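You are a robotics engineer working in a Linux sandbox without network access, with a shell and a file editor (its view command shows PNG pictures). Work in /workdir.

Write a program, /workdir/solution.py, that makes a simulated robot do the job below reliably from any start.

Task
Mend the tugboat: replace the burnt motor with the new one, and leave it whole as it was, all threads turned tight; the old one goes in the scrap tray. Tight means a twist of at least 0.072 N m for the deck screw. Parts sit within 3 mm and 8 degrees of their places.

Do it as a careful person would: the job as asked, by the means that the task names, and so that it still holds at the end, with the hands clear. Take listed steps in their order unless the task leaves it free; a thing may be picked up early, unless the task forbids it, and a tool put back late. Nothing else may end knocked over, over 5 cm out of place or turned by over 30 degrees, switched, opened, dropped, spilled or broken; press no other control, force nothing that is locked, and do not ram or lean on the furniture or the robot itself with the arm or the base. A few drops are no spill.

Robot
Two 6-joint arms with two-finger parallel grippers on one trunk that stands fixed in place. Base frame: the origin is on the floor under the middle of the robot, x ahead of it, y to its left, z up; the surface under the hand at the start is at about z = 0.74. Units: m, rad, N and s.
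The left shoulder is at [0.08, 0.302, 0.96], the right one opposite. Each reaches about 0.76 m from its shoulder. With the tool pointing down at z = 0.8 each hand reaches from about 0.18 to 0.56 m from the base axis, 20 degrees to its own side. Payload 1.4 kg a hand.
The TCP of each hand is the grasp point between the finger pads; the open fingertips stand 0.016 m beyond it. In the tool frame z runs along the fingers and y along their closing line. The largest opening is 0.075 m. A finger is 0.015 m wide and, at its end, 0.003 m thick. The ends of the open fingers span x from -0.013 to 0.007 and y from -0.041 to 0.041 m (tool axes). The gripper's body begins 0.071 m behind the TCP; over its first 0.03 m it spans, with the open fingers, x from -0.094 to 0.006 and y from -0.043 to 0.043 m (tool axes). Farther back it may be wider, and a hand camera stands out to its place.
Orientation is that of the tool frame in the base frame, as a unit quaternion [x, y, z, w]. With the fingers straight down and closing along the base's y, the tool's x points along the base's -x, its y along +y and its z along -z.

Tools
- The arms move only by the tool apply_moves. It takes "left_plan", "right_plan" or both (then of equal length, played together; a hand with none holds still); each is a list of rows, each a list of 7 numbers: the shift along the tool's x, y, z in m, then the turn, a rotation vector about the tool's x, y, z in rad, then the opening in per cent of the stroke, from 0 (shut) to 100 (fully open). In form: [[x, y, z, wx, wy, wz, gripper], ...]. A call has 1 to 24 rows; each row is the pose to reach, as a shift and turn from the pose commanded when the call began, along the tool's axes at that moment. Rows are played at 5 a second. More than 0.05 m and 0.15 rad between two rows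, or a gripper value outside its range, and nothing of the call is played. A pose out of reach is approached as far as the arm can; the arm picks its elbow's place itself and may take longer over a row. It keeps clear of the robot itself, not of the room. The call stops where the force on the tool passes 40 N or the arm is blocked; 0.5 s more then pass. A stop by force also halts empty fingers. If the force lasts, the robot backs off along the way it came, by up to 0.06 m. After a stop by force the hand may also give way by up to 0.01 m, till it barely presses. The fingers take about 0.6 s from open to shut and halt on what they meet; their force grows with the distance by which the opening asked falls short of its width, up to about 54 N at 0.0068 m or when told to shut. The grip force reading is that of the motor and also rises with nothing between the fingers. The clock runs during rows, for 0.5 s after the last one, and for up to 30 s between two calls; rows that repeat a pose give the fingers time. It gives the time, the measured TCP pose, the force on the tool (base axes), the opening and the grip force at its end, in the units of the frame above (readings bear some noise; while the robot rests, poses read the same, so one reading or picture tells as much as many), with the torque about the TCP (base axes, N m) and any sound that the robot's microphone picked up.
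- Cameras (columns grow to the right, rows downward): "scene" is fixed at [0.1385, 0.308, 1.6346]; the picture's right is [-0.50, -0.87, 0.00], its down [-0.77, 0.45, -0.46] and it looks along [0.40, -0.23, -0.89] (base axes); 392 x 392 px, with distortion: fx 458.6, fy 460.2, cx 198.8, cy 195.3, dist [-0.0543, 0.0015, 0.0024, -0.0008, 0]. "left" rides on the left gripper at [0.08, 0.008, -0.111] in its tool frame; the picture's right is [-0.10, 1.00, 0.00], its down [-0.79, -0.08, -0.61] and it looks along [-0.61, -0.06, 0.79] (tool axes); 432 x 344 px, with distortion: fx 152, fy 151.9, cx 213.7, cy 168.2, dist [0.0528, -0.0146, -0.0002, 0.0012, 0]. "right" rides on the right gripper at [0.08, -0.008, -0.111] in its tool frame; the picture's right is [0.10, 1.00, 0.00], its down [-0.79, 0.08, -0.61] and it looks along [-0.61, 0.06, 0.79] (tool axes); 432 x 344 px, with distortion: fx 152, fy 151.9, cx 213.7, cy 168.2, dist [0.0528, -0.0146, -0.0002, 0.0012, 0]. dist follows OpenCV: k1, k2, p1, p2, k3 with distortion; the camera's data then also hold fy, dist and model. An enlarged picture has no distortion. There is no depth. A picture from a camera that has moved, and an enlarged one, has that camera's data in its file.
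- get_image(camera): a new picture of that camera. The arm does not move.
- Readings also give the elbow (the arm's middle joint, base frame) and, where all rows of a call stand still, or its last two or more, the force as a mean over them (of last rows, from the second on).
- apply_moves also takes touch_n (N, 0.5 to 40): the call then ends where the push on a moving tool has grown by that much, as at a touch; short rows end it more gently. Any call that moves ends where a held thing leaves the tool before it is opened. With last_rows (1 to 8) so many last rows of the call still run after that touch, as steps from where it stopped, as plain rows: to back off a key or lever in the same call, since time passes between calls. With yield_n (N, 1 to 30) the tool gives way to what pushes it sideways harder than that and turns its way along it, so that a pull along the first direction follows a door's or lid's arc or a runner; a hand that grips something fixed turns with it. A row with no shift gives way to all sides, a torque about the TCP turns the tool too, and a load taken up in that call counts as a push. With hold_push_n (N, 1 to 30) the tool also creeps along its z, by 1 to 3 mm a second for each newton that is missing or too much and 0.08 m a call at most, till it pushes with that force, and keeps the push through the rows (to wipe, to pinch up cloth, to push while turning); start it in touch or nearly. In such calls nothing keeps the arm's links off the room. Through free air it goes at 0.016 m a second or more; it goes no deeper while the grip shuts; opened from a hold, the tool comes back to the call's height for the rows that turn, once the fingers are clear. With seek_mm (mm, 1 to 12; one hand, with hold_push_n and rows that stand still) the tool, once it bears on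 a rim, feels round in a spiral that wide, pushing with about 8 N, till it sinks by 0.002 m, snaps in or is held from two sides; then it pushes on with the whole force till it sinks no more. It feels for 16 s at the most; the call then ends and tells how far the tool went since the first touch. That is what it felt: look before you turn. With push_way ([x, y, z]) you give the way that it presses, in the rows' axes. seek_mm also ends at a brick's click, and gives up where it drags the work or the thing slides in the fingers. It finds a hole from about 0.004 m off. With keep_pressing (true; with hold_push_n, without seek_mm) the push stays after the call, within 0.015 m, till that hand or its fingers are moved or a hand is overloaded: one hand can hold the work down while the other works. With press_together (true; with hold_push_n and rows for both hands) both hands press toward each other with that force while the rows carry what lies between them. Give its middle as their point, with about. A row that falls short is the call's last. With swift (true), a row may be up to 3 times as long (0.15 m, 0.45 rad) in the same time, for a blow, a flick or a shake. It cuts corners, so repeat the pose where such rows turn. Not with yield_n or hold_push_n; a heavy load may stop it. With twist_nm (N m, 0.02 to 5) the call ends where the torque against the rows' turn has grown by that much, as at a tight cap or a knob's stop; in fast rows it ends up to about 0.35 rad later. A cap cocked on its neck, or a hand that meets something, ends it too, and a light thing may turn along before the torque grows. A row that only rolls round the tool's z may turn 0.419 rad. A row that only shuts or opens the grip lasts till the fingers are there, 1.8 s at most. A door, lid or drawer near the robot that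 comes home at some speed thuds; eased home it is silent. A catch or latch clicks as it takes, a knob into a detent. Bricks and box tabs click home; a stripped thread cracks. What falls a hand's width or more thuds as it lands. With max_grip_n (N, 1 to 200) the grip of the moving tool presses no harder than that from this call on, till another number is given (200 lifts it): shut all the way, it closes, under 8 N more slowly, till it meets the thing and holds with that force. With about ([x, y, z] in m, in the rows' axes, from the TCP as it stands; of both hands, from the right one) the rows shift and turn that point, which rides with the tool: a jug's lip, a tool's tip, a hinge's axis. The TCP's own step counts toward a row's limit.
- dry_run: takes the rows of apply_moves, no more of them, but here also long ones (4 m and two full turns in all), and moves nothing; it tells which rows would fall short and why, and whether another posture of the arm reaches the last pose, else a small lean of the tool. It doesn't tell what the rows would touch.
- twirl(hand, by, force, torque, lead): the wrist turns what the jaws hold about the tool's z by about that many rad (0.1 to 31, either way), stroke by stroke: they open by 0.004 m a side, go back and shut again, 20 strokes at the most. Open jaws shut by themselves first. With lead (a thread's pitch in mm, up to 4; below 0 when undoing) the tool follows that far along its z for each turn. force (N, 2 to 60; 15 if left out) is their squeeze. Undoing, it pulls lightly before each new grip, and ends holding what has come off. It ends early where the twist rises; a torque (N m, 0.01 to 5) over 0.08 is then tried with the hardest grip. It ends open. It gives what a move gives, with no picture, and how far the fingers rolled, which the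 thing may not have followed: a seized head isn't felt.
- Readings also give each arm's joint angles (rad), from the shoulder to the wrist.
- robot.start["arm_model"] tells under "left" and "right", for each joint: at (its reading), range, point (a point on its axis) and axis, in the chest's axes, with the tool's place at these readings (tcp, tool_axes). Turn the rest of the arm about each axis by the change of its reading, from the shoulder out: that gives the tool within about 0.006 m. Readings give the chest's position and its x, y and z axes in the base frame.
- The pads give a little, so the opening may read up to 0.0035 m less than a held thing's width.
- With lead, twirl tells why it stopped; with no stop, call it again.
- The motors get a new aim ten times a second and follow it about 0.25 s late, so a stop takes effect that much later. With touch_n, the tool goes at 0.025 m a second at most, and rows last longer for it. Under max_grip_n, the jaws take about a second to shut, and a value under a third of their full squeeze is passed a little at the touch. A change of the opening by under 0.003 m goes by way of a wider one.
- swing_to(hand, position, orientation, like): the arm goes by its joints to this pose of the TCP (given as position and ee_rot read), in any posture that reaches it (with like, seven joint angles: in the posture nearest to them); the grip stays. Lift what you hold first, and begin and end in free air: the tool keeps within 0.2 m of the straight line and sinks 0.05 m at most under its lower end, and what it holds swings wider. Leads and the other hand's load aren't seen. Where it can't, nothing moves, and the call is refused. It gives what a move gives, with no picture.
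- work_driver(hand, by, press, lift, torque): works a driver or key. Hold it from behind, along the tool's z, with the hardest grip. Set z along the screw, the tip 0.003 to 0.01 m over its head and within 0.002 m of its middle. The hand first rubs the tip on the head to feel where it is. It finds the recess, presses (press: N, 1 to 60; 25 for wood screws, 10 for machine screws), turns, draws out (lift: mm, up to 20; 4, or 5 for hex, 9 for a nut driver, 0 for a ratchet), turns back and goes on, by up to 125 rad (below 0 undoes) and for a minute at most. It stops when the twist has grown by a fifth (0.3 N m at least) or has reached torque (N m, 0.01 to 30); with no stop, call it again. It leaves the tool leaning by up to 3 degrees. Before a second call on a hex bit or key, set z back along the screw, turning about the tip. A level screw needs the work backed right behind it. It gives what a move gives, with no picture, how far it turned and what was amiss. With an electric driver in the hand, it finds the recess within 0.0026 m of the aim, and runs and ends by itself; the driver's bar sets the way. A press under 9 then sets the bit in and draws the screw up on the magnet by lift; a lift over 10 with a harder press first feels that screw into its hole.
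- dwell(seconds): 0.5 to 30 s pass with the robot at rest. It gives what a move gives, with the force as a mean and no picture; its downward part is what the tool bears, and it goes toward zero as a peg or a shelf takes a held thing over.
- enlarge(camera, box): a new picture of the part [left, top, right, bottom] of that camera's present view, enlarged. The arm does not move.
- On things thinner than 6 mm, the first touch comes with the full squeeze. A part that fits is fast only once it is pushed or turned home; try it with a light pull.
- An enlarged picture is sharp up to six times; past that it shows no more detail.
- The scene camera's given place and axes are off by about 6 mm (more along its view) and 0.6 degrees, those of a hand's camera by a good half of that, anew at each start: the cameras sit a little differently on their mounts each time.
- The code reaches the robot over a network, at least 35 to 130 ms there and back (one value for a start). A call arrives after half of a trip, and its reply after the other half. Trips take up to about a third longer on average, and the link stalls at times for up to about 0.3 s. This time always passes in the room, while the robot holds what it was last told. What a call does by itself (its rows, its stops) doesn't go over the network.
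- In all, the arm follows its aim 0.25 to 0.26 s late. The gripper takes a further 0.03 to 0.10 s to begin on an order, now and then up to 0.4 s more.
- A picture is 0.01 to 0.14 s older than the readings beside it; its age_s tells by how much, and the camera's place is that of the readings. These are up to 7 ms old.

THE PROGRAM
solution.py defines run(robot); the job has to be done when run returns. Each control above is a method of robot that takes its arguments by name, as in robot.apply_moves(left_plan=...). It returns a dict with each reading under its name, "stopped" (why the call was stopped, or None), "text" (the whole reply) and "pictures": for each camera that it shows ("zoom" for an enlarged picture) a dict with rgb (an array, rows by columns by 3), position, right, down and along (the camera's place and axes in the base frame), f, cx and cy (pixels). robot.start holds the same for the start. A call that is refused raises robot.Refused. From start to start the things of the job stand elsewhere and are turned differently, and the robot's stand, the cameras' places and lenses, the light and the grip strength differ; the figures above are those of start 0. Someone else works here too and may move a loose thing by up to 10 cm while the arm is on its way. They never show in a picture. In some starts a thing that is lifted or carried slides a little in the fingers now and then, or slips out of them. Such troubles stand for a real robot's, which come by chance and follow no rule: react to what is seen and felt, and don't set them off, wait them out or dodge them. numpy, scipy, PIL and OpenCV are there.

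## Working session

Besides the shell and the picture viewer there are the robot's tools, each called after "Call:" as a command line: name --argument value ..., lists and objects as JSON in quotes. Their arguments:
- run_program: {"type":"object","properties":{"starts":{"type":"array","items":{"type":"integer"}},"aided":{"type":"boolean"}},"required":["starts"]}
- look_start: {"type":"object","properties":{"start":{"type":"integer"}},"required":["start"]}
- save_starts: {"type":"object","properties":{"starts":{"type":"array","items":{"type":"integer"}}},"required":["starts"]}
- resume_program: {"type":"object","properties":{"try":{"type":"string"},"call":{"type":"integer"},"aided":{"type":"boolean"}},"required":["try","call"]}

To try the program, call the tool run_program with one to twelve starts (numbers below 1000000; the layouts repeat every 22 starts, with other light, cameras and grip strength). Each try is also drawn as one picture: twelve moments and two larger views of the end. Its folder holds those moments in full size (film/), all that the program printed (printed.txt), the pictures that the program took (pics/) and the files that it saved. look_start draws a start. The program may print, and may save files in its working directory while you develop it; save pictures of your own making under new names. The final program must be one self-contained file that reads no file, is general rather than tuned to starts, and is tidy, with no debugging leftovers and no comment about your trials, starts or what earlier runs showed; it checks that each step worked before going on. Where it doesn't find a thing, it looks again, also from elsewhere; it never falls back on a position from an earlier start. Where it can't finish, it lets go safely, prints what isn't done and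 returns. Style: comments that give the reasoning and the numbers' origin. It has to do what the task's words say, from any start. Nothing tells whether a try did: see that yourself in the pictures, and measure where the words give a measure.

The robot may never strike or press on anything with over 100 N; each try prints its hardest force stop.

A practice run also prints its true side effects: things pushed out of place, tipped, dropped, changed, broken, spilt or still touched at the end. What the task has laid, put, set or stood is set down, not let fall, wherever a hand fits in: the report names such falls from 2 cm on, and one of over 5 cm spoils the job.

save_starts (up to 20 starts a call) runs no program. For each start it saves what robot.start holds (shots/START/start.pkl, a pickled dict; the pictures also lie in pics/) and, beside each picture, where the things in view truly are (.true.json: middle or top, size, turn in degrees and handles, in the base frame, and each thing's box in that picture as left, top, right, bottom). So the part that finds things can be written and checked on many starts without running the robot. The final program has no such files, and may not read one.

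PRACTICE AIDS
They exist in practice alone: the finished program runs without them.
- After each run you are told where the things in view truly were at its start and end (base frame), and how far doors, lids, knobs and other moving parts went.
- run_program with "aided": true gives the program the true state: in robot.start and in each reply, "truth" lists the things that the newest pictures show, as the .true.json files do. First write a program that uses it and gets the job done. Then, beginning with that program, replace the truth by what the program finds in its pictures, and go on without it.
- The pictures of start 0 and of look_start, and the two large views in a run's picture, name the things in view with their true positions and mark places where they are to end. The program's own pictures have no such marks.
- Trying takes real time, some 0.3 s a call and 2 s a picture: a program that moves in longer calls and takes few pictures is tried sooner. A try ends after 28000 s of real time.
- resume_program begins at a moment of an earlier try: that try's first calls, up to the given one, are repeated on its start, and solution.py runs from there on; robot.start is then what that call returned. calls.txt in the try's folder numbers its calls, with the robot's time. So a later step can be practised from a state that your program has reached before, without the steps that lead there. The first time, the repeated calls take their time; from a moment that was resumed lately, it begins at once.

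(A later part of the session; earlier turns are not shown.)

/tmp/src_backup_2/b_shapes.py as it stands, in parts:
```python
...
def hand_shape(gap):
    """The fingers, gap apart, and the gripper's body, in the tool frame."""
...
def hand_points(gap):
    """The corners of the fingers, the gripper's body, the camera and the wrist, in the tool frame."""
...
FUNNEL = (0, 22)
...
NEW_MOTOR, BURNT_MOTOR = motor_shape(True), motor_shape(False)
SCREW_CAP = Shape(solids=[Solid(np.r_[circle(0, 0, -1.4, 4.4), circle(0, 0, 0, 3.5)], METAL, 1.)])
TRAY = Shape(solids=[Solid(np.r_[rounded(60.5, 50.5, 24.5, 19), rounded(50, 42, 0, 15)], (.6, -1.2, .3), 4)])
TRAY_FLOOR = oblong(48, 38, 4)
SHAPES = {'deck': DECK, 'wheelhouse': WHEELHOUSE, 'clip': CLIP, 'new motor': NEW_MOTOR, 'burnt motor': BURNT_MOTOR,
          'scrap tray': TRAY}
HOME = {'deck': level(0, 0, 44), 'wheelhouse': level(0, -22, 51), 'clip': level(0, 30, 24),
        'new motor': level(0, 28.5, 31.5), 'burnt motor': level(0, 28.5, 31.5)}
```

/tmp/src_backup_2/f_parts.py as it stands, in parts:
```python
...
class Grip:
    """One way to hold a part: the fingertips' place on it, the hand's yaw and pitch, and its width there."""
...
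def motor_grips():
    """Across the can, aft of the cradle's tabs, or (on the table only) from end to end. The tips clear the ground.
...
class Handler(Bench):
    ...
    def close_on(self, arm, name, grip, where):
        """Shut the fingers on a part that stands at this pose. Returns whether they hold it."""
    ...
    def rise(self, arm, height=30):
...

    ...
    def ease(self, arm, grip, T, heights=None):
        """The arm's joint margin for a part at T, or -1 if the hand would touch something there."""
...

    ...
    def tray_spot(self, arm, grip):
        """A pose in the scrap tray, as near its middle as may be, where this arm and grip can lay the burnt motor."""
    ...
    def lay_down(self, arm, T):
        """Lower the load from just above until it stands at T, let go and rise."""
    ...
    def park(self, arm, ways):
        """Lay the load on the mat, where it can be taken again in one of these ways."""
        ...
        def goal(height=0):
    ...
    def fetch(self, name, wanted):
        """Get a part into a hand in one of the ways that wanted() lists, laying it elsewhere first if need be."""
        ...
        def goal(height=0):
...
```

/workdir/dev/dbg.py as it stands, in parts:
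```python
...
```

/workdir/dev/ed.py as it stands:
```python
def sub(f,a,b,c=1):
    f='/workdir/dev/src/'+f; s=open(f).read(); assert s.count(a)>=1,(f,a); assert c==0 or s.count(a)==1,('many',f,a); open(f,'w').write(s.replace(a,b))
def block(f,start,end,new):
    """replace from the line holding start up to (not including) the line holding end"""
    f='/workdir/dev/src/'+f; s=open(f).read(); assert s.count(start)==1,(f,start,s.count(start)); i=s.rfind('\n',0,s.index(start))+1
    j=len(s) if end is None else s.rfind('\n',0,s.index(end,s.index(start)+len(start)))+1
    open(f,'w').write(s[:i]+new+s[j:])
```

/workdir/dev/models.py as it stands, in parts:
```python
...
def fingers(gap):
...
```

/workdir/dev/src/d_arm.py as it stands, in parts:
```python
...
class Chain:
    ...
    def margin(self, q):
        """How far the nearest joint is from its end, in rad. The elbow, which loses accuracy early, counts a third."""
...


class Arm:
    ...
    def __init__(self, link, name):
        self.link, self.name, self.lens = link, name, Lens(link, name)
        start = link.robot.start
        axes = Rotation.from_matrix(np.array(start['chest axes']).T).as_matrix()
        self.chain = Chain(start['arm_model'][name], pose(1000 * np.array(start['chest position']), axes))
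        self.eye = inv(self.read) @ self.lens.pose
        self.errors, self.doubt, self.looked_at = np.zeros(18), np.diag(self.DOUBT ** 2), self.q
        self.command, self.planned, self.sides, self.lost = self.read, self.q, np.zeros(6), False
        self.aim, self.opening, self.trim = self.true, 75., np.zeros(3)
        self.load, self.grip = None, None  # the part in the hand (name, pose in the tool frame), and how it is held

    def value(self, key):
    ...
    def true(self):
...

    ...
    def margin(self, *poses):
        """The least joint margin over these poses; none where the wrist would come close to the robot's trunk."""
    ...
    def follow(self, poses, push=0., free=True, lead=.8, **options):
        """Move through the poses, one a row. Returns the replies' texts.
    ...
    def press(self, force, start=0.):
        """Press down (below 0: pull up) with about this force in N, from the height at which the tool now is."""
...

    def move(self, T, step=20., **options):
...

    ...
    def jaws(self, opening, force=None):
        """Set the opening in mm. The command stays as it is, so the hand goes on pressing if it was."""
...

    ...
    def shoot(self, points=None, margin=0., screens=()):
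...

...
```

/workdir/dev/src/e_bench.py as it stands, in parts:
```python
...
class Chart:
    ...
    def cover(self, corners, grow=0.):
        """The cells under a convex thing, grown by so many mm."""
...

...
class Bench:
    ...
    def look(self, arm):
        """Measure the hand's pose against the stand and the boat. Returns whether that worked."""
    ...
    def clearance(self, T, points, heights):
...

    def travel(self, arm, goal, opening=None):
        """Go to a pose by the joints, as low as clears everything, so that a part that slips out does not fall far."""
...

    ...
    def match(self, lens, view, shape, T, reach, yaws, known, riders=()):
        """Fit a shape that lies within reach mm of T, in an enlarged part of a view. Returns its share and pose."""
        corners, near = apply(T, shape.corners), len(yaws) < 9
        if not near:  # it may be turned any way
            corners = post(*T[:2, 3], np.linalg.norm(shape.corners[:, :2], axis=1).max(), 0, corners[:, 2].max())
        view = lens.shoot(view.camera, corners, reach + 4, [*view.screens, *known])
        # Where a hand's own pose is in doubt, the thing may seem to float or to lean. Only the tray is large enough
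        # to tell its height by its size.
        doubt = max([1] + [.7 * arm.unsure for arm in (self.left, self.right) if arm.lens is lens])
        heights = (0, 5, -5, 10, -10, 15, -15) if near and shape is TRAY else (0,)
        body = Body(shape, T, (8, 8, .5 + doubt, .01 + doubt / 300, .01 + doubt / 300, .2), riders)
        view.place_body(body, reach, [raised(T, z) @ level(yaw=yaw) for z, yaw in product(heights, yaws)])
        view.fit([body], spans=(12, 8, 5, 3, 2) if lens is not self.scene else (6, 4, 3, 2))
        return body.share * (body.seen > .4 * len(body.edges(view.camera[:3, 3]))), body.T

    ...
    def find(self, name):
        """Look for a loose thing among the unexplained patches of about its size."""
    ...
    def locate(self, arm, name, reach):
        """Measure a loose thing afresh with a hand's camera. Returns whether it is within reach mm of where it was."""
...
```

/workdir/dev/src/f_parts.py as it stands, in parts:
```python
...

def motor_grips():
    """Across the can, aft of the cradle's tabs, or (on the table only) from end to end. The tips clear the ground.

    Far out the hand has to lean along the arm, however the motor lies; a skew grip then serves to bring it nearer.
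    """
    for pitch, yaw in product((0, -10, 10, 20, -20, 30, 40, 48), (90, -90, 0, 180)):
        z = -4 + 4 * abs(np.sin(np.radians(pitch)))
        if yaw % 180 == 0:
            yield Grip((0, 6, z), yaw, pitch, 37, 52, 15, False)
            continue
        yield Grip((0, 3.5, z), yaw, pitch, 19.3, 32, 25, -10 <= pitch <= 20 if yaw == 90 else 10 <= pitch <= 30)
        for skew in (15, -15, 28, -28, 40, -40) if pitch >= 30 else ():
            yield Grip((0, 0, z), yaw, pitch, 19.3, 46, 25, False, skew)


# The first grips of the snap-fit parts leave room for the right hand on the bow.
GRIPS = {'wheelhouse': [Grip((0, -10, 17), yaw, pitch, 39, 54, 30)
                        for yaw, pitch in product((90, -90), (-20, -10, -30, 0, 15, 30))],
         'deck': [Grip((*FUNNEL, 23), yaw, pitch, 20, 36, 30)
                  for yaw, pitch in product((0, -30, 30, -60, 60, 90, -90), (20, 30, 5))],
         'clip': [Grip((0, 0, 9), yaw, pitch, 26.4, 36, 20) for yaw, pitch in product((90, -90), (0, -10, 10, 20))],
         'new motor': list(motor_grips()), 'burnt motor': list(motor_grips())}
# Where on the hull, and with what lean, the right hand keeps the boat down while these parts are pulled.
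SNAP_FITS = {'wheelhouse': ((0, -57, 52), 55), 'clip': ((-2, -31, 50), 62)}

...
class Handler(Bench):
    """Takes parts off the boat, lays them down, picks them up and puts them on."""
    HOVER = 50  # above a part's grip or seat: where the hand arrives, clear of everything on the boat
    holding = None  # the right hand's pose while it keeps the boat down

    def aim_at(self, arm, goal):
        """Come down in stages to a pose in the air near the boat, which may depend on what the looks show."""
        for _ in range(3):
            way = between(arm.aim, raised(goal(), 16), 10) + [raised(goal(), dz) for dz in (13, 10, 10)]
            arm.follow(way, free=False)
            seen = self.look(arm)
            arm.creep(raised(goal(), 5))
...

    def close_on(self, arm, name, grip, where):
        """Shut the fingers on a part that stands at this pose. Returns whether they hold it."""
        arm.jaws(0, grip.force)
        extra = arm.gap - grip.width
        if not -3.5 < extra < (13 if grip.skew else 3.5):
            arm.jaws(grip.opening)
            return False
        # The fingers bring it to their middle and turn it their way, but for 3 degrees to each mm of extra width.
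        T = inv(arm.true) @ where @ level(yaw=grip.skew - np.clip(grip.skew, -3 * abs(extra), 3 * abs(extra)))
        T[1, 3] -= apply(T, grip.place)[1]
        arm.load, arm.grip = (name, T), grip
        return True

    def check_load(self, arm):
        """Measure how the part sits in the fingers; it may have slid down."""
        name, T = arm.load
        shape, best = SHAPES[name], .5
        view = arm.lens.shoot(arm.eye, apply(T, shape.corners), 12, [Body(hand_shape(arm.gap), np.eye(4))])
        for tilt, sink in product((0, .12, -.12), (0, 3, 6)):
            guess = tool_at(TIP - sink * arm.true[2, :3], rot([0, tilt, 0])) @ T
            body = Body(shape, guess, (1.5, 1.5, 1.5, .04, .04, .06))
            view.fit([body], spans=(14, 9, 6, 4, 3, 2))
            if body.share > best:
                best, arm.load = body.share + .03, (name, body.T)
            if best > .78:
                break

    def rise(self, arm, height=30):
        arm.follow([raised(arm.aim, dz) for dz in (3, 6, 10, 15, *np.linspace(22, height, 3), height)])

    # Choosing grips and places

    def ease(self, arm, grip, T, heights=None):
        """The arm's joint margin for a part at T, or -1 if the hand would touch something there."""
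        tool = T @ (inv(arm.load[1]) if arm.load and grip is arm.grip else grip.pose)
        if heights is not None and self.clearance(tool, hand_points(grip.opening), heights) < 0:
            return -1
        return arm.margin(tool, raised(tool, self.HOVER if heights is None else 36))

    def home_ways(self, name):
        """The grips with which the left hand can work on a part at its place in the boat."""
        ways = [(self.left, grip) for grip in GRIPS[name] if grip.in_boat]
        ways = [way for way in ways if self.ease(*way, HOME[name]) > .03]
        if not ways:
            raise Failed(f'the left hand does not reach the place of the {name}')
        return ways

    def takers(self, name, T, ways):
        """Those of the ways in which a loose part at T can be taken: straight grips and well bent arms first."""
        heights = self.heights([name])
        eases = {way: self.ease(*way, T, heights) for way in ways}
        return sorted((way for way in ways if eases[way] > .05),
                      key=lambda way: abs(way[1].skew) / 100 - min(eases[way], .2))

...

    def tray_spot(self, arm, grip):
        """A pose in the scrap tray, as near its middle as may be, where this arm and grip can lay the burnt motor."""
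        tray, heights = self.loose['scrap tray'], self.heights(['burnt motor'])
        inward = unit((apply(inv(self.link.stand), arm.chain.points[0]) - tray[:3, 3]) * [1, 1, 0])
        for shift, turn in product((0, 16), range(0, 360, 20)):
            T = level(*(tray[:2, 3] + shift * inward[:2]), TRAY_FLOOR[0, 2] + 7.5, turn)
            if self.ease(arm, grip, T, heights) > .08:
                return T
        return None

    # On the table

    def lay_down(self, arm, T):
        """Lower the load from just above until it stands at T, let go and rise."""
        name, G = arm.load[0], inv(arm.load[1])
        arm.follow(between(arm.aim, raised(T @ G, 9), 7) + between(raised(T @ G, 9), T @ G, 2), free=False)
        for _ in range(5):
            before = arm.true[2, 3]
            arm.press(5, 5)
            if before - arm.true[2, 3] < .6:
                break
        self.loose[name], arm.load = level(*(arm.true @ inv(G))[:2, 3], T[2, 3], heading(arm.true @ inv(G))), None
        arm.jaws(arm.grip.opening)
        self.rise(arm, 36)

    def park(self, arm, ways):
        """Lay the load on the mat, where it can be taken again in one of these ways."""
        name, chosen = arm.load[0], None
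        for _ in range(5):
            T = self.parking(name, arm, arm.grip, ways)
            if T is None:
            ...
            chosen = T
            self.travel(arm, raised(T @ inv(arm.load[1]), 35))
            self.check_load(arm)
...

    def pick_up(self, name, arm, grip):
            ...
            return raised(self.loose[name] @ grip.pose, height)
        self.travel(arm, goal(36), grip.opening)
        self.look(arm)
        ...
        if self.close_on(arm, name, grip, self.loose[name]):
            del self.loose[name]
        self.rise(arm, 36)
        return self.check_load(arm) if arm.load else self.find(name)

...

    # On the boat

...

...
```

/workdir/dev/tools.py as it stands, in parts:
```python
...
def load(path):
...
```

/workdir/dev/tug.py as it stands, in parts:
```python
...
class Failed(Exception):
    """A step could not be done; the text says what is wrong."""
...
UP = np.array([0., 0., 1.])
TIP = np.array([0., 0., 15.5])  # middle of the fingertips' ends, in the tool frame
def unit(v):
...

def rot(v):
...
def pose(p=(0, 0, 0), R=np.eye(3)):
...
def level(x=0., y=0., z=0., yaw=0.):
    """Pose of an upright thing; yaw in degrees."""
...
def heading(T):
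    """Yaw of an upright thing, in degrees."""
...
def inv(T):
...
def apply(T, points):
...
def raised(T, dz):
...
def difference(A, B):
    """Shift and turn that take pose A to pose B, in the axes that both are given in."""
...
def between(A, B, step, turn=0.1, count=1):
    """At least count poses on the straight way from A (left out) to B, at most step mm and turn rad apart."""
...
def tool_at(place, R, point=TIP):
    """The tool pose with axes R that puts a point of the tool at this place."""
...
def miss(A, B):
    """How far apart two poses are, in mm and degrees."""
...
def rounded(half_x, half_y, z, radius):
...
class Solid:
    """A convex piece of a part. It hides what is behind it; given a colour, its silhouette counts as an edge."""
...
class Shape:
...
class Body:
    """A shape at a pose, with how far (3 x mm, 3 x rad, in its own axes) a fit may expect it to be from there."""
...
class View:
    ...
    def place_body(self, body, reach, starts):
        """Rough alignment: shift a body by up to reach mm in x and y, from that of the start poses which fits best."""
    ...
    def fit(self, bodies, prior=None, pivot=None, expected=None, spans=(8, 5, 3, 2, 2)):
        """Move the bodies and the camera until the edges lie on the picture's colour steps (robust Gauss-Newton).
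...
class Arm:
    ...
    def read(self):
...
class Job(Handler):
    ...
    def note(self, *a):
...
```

View /workdir/dev/a.png

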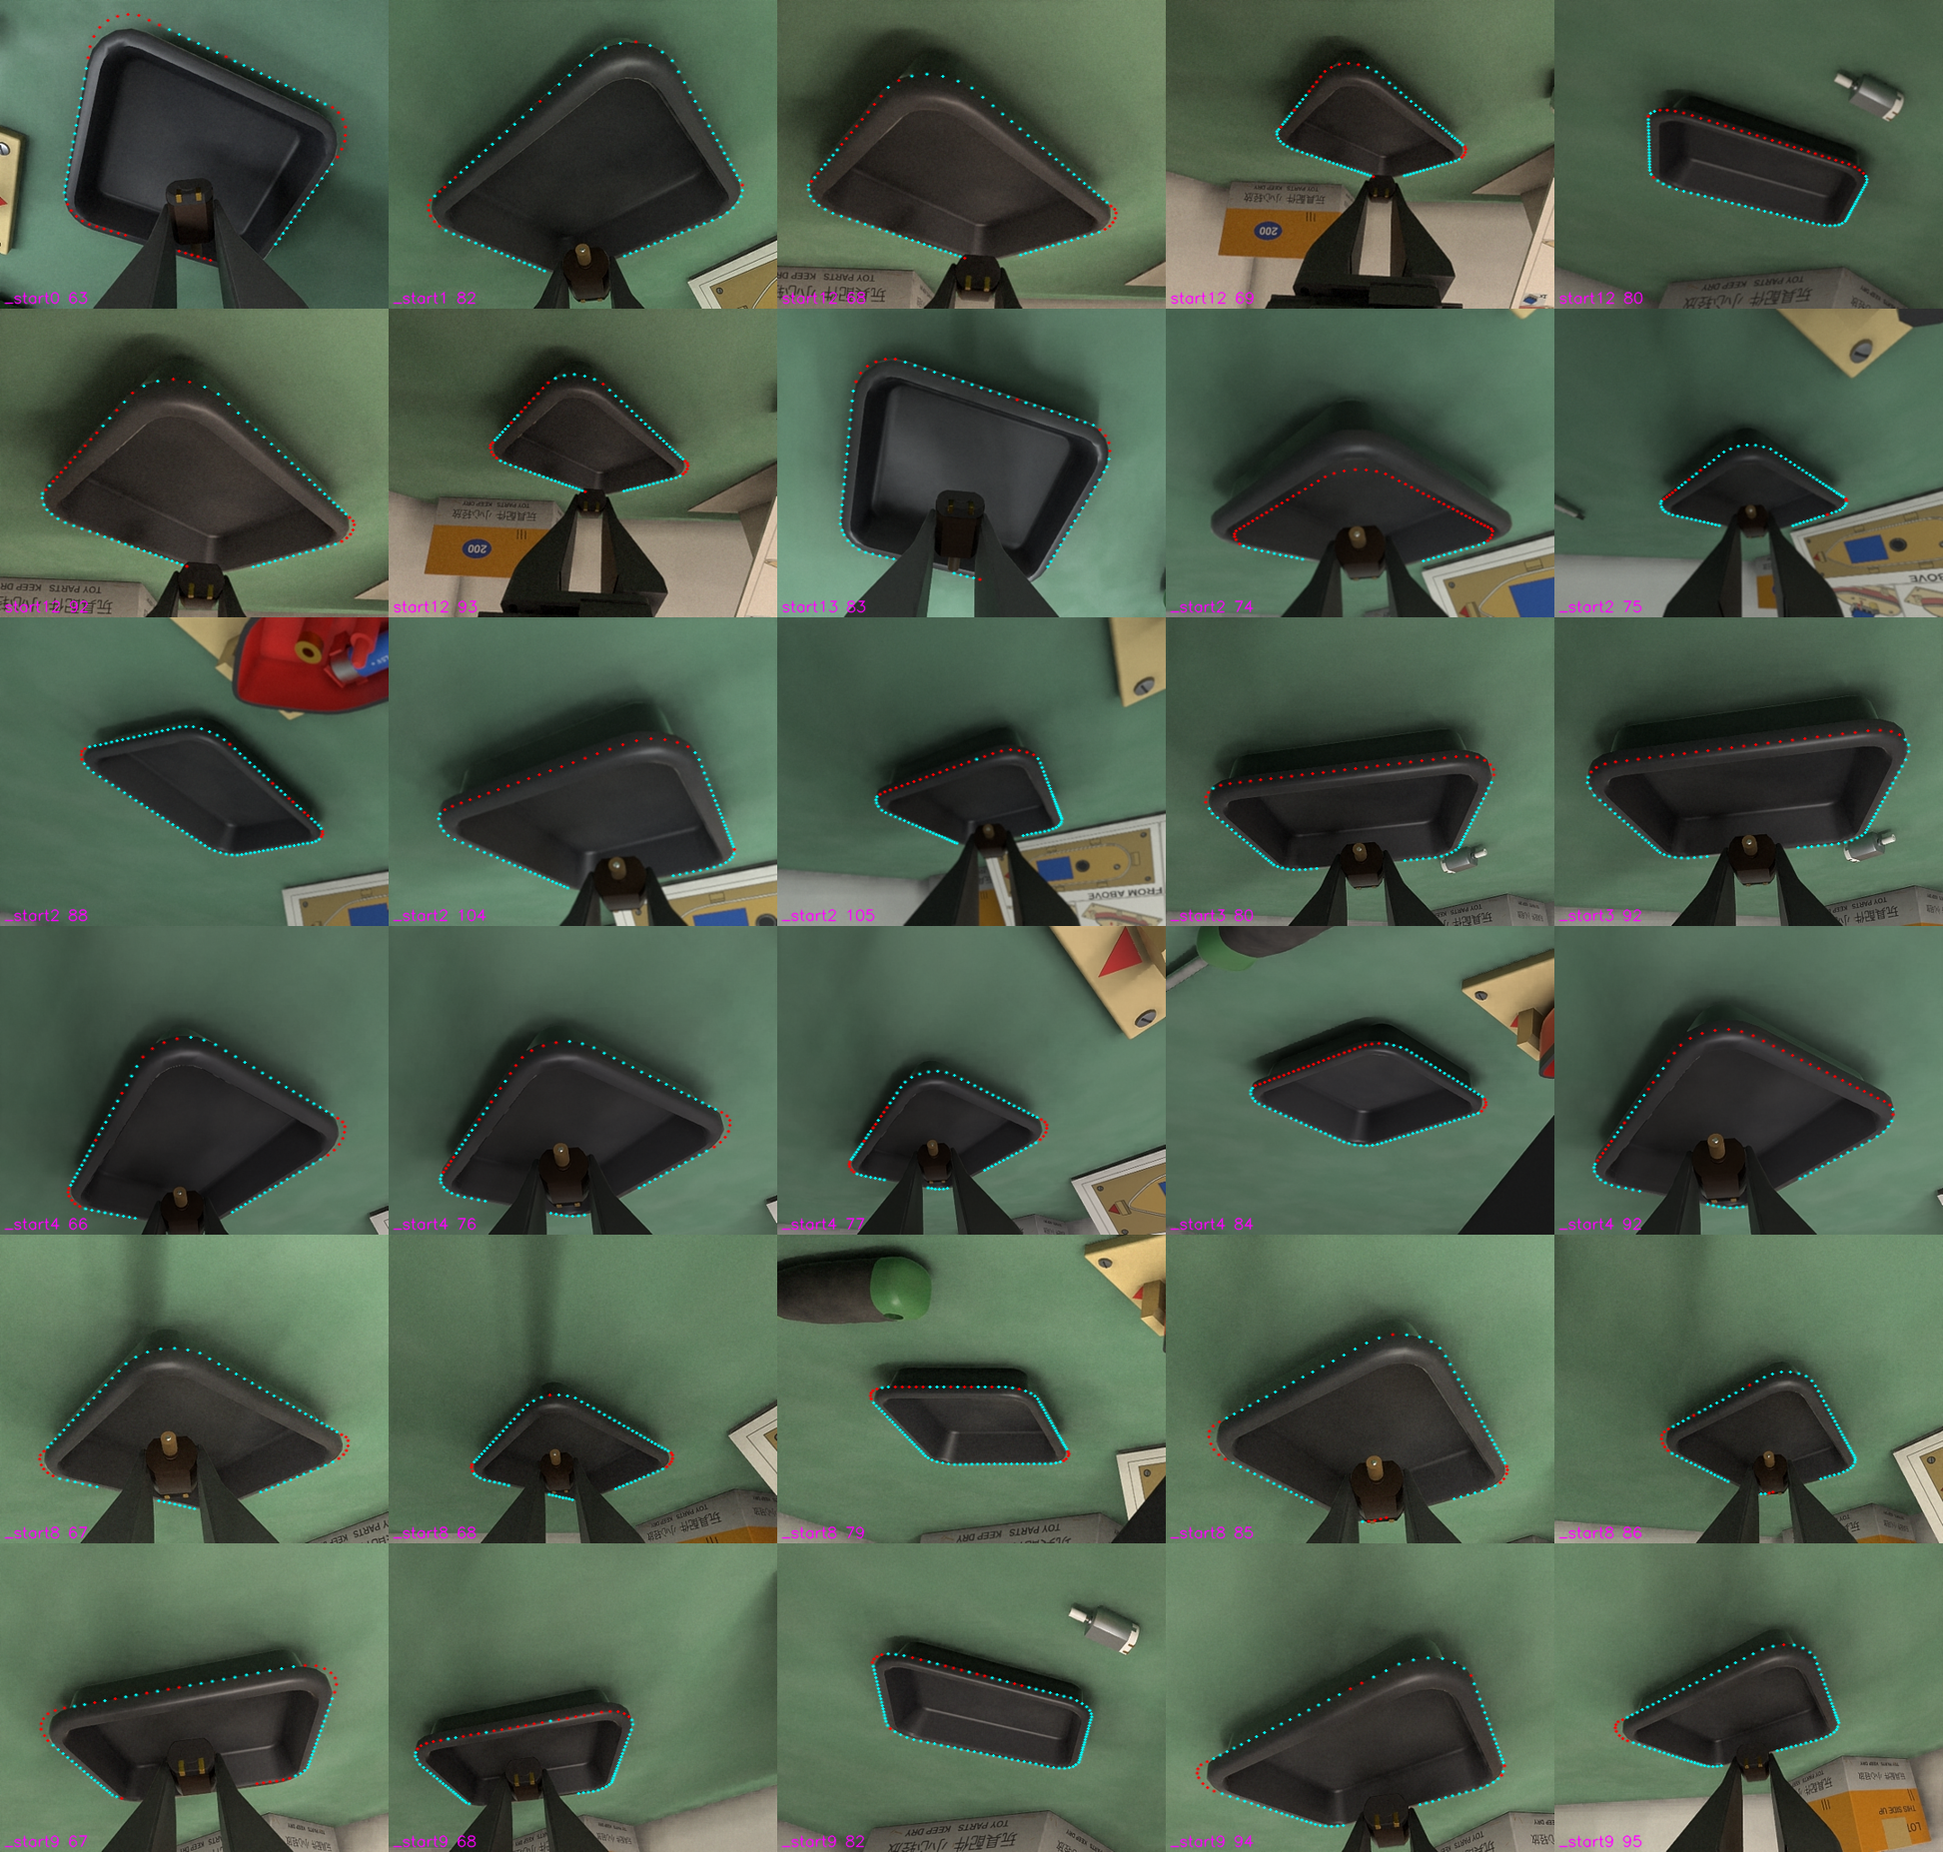

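```bash
cd /workdir/dev; python3 - <<'E'
s=open('t_tray.py').read().split('for col,lo')[0]
s+='''
rng=np.random.default_rng(0)
for col,lo,hi,a,b,r,wrong in (((1.2,-2,.8),19,24.5,60.5,50.5,22,0),((1.2,-2,.8),18,24.5,60.5,50.5,21,0),((1.2,-2,.8),20,24.5,60.5,50.5,21,0),((1,-1.7,.7),19,24.5,60.5,50.5,21,0),((1.2,-2,.8),19,24.5,60.5,50.5,21,55)):
    S=Shape(solids=[Solid(np.r_[rounded(a,b,lo,r),rounded(a,b,hi-2,r),rounded(a-2,b-2,hi,r-2)],col,4)])
    out=[];off=[]
    for tag,T0,view in C:
        T0=pose(wrong*unit(np.r_[rng.normal(size=2),0]))@T0
        body=Body(S,T0,(8,8,3,.02,.02,.2))
        view.place_body(body,25,[raised(T0,z)@level(yaw=y) for z in(0,4,-4,8,-8,12,-12) for y in range(-16,17,8)])
        view.fit([body],spans=(12,8,5,3,2)); out.append(body.share); off.append(body.T[2,3])
    print(col,lo,hi,r,wrong,np.mean(out),' '.join('%.0f'%(100*x) for x in out)); print(np.array(off))
'''
open('t_tray.py','w').write(s)
E
python3 t_tray.py
```

```text
(1.2, -2, 0.8) 19 24.5 22 0 0.8304985920012549 90 32 80 90 84 40 42 81 93 89 96 85 80 95 88 87 74 87 90 69 91 94 85 88 93 90 94 95 93 93
[ 2.5  9.3 -3.5 -3.6  0.   2.8  3.7  0.1  5.2  4.8  0.8  5.2  4.9  8.7  8.3 13.6  7.6  7.   3.   8.3  8.3  7.9  2.4  6.7  6.8  8.4  8.3  0.5  8.1  8.1]
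(1.2, -2, 0.8) 18 24.5 21 0 0.8107146990129512 66 83 67 65 84 33 43 87 90 90 96 87 79 95 92 8 73 88 88 74 95 96 88 90 96 93 95 95 94 98
[ 3.5  0.3 -1.6 -1.   0.3  5.5  3.3  0.2  5.1  4.9  0.6  5.2  4.9  8.6  8.3 -3.   7.   6.7  1.9  8.   7.9  7.8  3.1  6.4  6.4  8.3  8.2  0.7  7.8  7.7]
(1.2, -2, 0.8) 20 24.5 21 0 0.8423723457298263 96 89 77 90 84 61 86 95 92 95 98 84 80 89 84 8 71 89 91 56 89 96 84 87 99 88 93 94 90 91
[ 2.3  1.1 -3.5 -3.7 -0.   0.5 -1.3  0.2  5.   4.7 -0.2  4.9  4.7  8.7  8.3 -3.   7.6  6.9  1.9 10.1  8.1  7.7 -0.8  6.5  6.2  8.3  8.2  0.8  8.2  8.1]
(1, -1.7, 0.7) 19 24.5 21 0 0.8484815623827564 94 88 81 86 80 66 83 88 94 89 90 80 78 84 86 59 71 86 82 73 94 96 84 88 96 88 89 91 93 89
[ 2.3  1.2 -3.7 -3.8 -0.1  0.3 -1.5  0.2  5.1  4.7  0.3  5.   4.7  8.6  8.3 12.3  7.4  6.8  1.3  8.   8.   7.8  2.2  6.4  6.4  8.3  8.2  1.1  7.9  7.9]
(1.2, -2, 0.8) 19 24.5 21 55 0.29074715328395634 37 12 38 11 17 36 60 14 8 94 11 19 14 17 34 21 2 11 30 19 46 67 48 1 24 6 18 45 96 18
[  2.1  -8.  -14.3  12.9   3.5 -13.7   3.7  -5.2 -10.5   4.3 -12.2  -9.9   1.1   0.6 -14.3   7.1  12.   11.1 -12.   11.2 -11.9   9.6  -8.2  12.   16.3  12.5  -8.1   9.6
   7.7  12.7]
```

```bash
cd /workdir/dev; python3 - <<'E'
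from ed import *
sub('b_shapes.py','''TRAY = Shape(solids=[Solid(np.r_[rounded(60.5, 50.5, 24.5, 19), rounded(50, 42, 0, 15)], (.6, -1.2, .3), 4)])''',
'''# The tray's outer wall mirrors the mat, so only its rim counts.
TRAY = Shape(solids=[Solid(np.r_[rounded(60.5, 50.5, 19, 21), rounded(60.5, 50.5, 22.5, 21),
                                 rounded(58.5, 48.5, 24.5, 19)], (1, -1.7, .7), 4),
                     Solid(np.r_[rounded(56, 46, 19, 17), rounded(52, 43, 0, 15)])])''')
sub('e_bench.py','heights = (0, 5, -5, 10, -10, 15, -15) if','heights = range(-12, 13, 4) if')
sub('e_bench.py','spans=(12, 8, 5, 3, 2) if lens is not self.scene else (6, 4, 3, 2))','spans=(12, 8, 5, 3, 2) if doubt > 3 or len(heights) > 1 else (6, 4, 3, 2))')

block('f_parts.py','def motor_grips','# Where on the hull','''def motor_grips():
    """Across the can, aft of the cradle's tabs, or (on the table only) from end to end. The tips clear the ground.

    Far out the hand has to lean along the arm, however the motor lies; a skew grip then serves to bring it nearer.
    """
    for pitch, yaw in product((0, -10, 10, 20, -20, 30, 40, 48), (90, -90, 0, 180)):
        z = -4 + 4 * abs(np.sin(np.radians(pitch)))
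        if yaw % 180 == 0:
            yield Grip((0, 6, z), yaw, pitch, 37, 52, 15, False)
            continue
        yield Grip((0, 3.5, z), yaw, pitch, 19.3, 32, 25, -10 <= pitch <= 20 if yaw == 90 else 10 <= pitch <= 30)
        for skew in (15, -15, 28, -28, 40, -40, 55, -55, 72, -72) if pitch >= 30 else ():
            yield Grip((0, abs(skew) / 16, z), yaw, pitch, 19.3, 46 + abs(skew) / 8, 25, False, skew)


# The first grips of the snap-fit parts leave room for the right hand on the bow.
GRIPS = {'wheelhouse': [Grip((0, -10, 17), yaw, pitch, 39, 54, 30) for yaw, pitch in (
             (90, -20), (90, -10), (90, -30), (-90, 15), (-90, 30), (-90, 40), (90, 0), (90, 15), (90, 30), (-90, 0))],
         'deck': [Grip((*FUNNEL, 23), yaw, pitch, 20, 36, 30)
                  for yaw, pitch in product((0, -30, 30, -60, 60, 90, -90), (20, 30, 5))],
         'clip': [Grip((0, 0, 9), yaw, pitch, 26.4, 36, 20) for yaw, pitch in (
             (90, 0), (90, -10), (90, -20), (-90, 0), (-90, 10), (-90, 20), (-90, 30), (90, 10), (90, 20), (90, 30))],
         'new motor': list(motor_grips()), 'burnt motor': list(motor_grips())}
''')

block('f_parts.py','def close_on','def rise','''    def close_on(self, arm, name, grip, where):
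        """Shut the fingers on a part that stands at this pose. Returns whether they hold it."""
        arm.jaws(0, grip.force)
        extra = arm.gap - grip.width
        if not -3.5 < extra < 3.5 + abs(grip.skew) / 3:
            arm.jaws(grip.opening)
            return False
        # The fingers bring it to their middle and turn it their way, but for 4 degrees to each mm of extra width.
        T = inv(arm.true) @ where @ level(yaw=grip.skew - np.clip(grip.skew, -4 * abs(extra), 4 * abs(extra)))
        T[1, 3] -= apply(T, grip.place)[1]
        arm.load, arm.grip, arm.taken = (name, T), grip, T
        return True

    def check_load(self, arm):
        """Measure how the part sits in the fingers. Returns whether it is still much as it was taken.

        Each measurement starts from that pose, so that their errors do not add up. A part can only slide along the
        pads, mostly downward, and tip about the closing line; such poses have to fit clearly better to be believed.
        """
        name, T, best = arm.load[0], arm.taken, .45
        view = arm.lens.shoot(arm.eye, apply(arm.load[1], SHAPES[name].corners), 16,
                              [Body(hand_shape(arm.gap), np.eye(4))])
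        for tilts in ((), (0,), (.12, .24, .36), (-.12, -.24, -.36)):
            body = Body(SHAPES[name], T, (1.2, 1.2, 2.5, .04, .04, .06))
            if tilts:
                view.place_body(body, 12, [tool_at(TIP + sink * UP, rot([0, tilt, 0])) @ T
                                           for tilt, sink in product(tilts, range(-1, 12, 3))])
            view.fit([body], spans=(14, 9, 6, 4, 3, 2))
            if body.share > best and abs(body.T[1, 3] - T[1, 3]) < 3:
                best, arm.load = body.share + .1, (name, body.T)
            if best > .82:
                break
        self.note('load', name, round(best - .1, 2), difference(T, arm.load[1]))
        return best > .45 and (np.array(miss(T, arm.load[1])) < (4.5, 8)).all()

''')

block('f_parts.py','def ease','def takers','''    def ease(self, arm, grip, T, heights=None):
        """The arm's joint margin for a part at T, or -1 if the hand would touch something there."""
        if heights is not None and self.clearance(T @ grip.pose, hand_points(grip.opening), heights) < 0:
            return -1
        tool = T @ (inv(arm.load[1]) if arm.load and grip is arm.grip else grip.pose)
        return arm.margin(tool, raised(tool, self.HOVER if heights is None else self.LOW_HOVER))

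    def home_ways(self, name):
        """The grips with which the left hand can work on a part at its place in the boat; cramped ones come last."""
        eases = {grip: self.ease(self.left, grip, HOME[name]) for grip in GRIPS[name] if grip.in_boat}
        grips = sorted((grip for grip in eases if eases[grip] > .03), key=lambda grip: -min(eases[grip], .12))
        if not grips:
            raise Failed(f'the left hand does not reach the place of the {name}')
        return [(self.left, grip) for grip in grips]

''')
sub('f_parts.py','''    holding = None ''','''    LOW_HOVER = 36  # the same on the table, clear of the part itself and of the tray's rim
    holding = None ''')

block('f_parts.py','def tray_spot','# On the table','''    def tray_spot(self, arm, grip):
        """A pose in the scrap tray, as near its middle as may be, where this arm and grip can lay the burnt motor.

        The hand reaches farther if the motor comes down on one end; the other end then drops by 15 mm at most.
        """
        tray, heights = self.loose['scrap tray'], self.heights(['burnt motor'])
        inward = unit((apply(inv(self.link.stand), arm.chain.points[0]) - tray[:3, 3]) * [1, 1, 0])
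        for shift, tilt, turn in product((0, 12), (0, .2, -.2, .4, -.4), range(0, 360, 20)):
            T = level(*(tray[:2, 3] + shift * inward[:2]), 0, turn) @ pose(R=rot([tilt, 0, 0]))
            T = raised(T, TRAY_FLOOR[0, 2] - apply(T, BURNT_MOTOR.corners)[:, 2].min())
            if self.ease(arm, grip, T, heights) > .1:
                return T
        return None

''')

block('f_parts.py','def lay_down','def park(','''    def lay_down(self, arm, T):
        """Lower the load from just above until it stands at T, let go and rise.

        The height may be several mm off, so the last of the way is made by pressing lightly till the hand stays.
        """
        name, G = arm.load[0], inv(arm.load[1])
        high, low = raised(T @ G, 12), raised(T @ G, .7 * arm.unsure)
        arm.follow(between(arm.aim, high, 7) + between(high, low, 2), free=False)
        for _ in range(10):
            before = arm.true[2, 3]
            arm.press(6, 6)
            if before - arm.true[2, 3] < .6:
                break
        self.loose[name], arm.load = level(*(arm.true @ inv(G))[:2, 3], T[2, 3], heading(arm.true @ inv(G))), None
        arm.jaws(arm.grip.opening)
        self.rise(arm, self.LOW_HOVER - 4)

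''')
sub('f_parts.py','raised(T @ inv(arm.load[1]), 35)','raised(T @ inv(arm.load[1]), self.LOW_HOVER)',0)
sub('f_parts.py','self.travel(arm, goal(36), grip.opening)','self.travel(arm, goal(self.LOW_HOVER), grip.opening)')
sub('f_parts.py','''            del self.loose[name]
        self.rise(arm, 36)
''','''            self.chart.bare |= self.chart.cover(apply(self.loose.pop(name), SHAPES[name].corners), 15)
        self.rise(arm, self.LOW_HOVER - 4)
''')
block('f_parts.py','for _ in range(5):\n            arm = self.fetch(\'burnt motor\'','# On the boat','''        for _ in range(6):
            arm = self.fetch('burnt motor', wanted)
            T, before = self.tray_spot(arm, arm.grip), self.loose['scrap tray']
            self.travel(arm, raised(T @ inv(arm.load[1]), self.LOW_HOVER))
            self.check_load(arm)
            self.look(arm)
            if not self.locate(arm, 'scrap tray', 25):
                self.find('scrap tray')
                continue
            T = pose(self.loose['scrap tray'][:3, 3] - before[:3, 3]) @ T
            if arm.margin(raised(T @ inv(arm.load[1]), self.LOW_HOVER)) > .02:
                arm.move(raised(T @ inv(arm.load[1]), self.LOW_HOVER - 4), 8)
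                return self.lay_down(arm, T)
        raise Failed('the hand does not get to the scrap tray')

''')
sub('d_arm.py','''        self.load, self.grip = None, None  # the part in the hand (name, pose in the tool frame), and how it is held
''','''        # The part in the hand (name, pose in the tool frame), how it is held, and its pose when it was taken.
        self.load = self.grip = self.taken = None
''')
E
./build.sh; grep -n 'press(5, 5)' /workdir/runs/042_start{0,8,13}/log.txt | cut -c1-150 | head -40
```

```text
/workdir/runs/042_start0/log.txt:75:   #64 press(5, 5) left tip [-95.8  26.9  15.1] off (-1.4 1.2 -0.1 | -0.1 0.6 -0.1) F [-3.9 -0.9  5.3] M [0.11, -0
/workdir/runs/042_start0/log.txt:267:   #242 press(5, 5) left tip [-78.9 218.7  19.6] off (0.3 0.6 0.1 | -0.2 0.2 -0.5) F [-3.8 -1.8  3.9] M [0.01, -0
/workdir/runs/042_start0/log.txt:316:   #274 press(5, 5) left tip [-174.2   37.4    8.6] off (-0.1 1.7 -0.7 | 0.3 0.2 0.5) F [-0.6 -1.   1. ] M [0.0, 
/workdir/runs/042_start0/log.txt:317:   #275 press(5, 5) left tip [-173.8   37.5    8.9] off (0.2 1.9 0.3 | 0.2 0.1 0.4) F [ 0.9 -0.9 -0.6] M [-0.05, 
/workdir/runs/042_start0/log.txt:356:   #295 press(5, 5) left tip [  55.4 -206.3    6. ] off (-1.0 -0.2 -0.3 | 0.1 0.4 -0.3) F [-7.9  7.1  5.5] M [-0.
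/workdir/runs/042_start8/log.txt:70:   #57 press(5, 5) left tip [-95.9  24.6  15.5] off (-1.6 0.6 -0.5 | 0.2 0.5 -0.0) F [-2.9 -0.8  6.4] M [0.01, 0.0
/workdir/runs/042_start8/log.txt:262:   #235 press(5, 5) left tip [-47.1 180.   21.1] off (-0.3 0.2 -0.1 | 0.1 0.2 -0.5) F [-2.7 -0.2  1.8] M [-0.02, 
/workdir/runs/042_start8/log.txt:312:   #268 press(5, 5) left tip [80.4 36.   9.2] off (-1.6 0.7 -0.6 | 0.1 0.3 -0.0) F [-9.9  1.1  3.9] M [0.06, -0.1
/workdir/runs/042_start8/log.txt:351:   #288 press(5, 5) left tip [-176.8   41.5    2.9] off (-2.6 1.1 -0.7 | 0.4 0.4 -0.1) F [ 4.2  1.  -1.9] M [-0.0
/workdir/runs/042_start8/log.txt:352:   #289 press(5, 5) left tip [-176.4   41.7    3.1] off (-2.2 1.4 0.2 | 0.4 0.3 -0.1) F [-1.1 -0.1 -1.2] M [-0.05
/workdir/runs/042_start8/log.txt:456:   #384 press(5, 5) left tip [  69.8 -276.3   11.5] off (-0.7 1.3 -0.9 | 0.3 0.2 -0.0) F [ 6.5 -6.   7.4] M [0.04
/workdir/runs/042_start8/log.txt:457:   #385 press(5, 5) left tip [  70.  -276.5   11.7] off (-0.5 1.1 0.2 | 0.2 0.1 -0.1) F [ 6.4 -5.2  7.3] M [0.1, 
/workdir/runs/042_start13/log.txt:87:   #77 press(5, 5) left tip [-95.5  45.1  13.7] off (-1.3 0.4 -0.5 | 0.2 0.2 -0.2) F [-5.1  1.8  7.7] M [-0.03, -
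/workdir/runs/042_start13/log.txt:302:   #260 press(5, 5) left tip [112.   58.2  21.8] off (-1.9 0.1 -0.7 | 0.0 0.1 -0.2) F [ 9.1 -4.7  6.1] M [0.02, 
/workdir/runs/042_start13/log.txt:303:   #261 press(5, 5) left tip [112.1  58.2  21.8] off (-1.9 0.1 -0.1 | 0.1 0.0 -0.2) F [ 9.5 -5.   5.9] M [0.0, 0
/workdir/runs/042_start13/log.txt:352:   #293 press(5, 5) left tip [-77.3 147.9   7.5] off (0.6 0.5 -0.5 | 0.1 0.2 0.1) F [0.7 0.3 3.7] M [0.07, 0.05,
/workdir/runs/042_start13/log.txt:391:   #313 press(5, 5) left tip [-92.7 -39.5   3.7] off (-0.6 0.8 -0.3 | 0.3 0.2 -0.1) F [-2.4  1.9  5.2] M [0.01, 
/workdir/runs/042_start13/log.txt:419:   #334 press(5, 5) right tip [  59.  -317.4    5.4] off (-0.3 0.6 -0.4 | 0.1 0.2 -0.1) F [3.9 0.8 4.1] M [-0.02
/workdir/runs/042_start13/log.txt:480:   #365 press(5, 5) left tip [-93.6 -41.7   5.1] off (-0.4 0.8 -0.6 | 0.0 0.1 0.1) F [-2.2  2.8  5. ] M [-0.04, 
```

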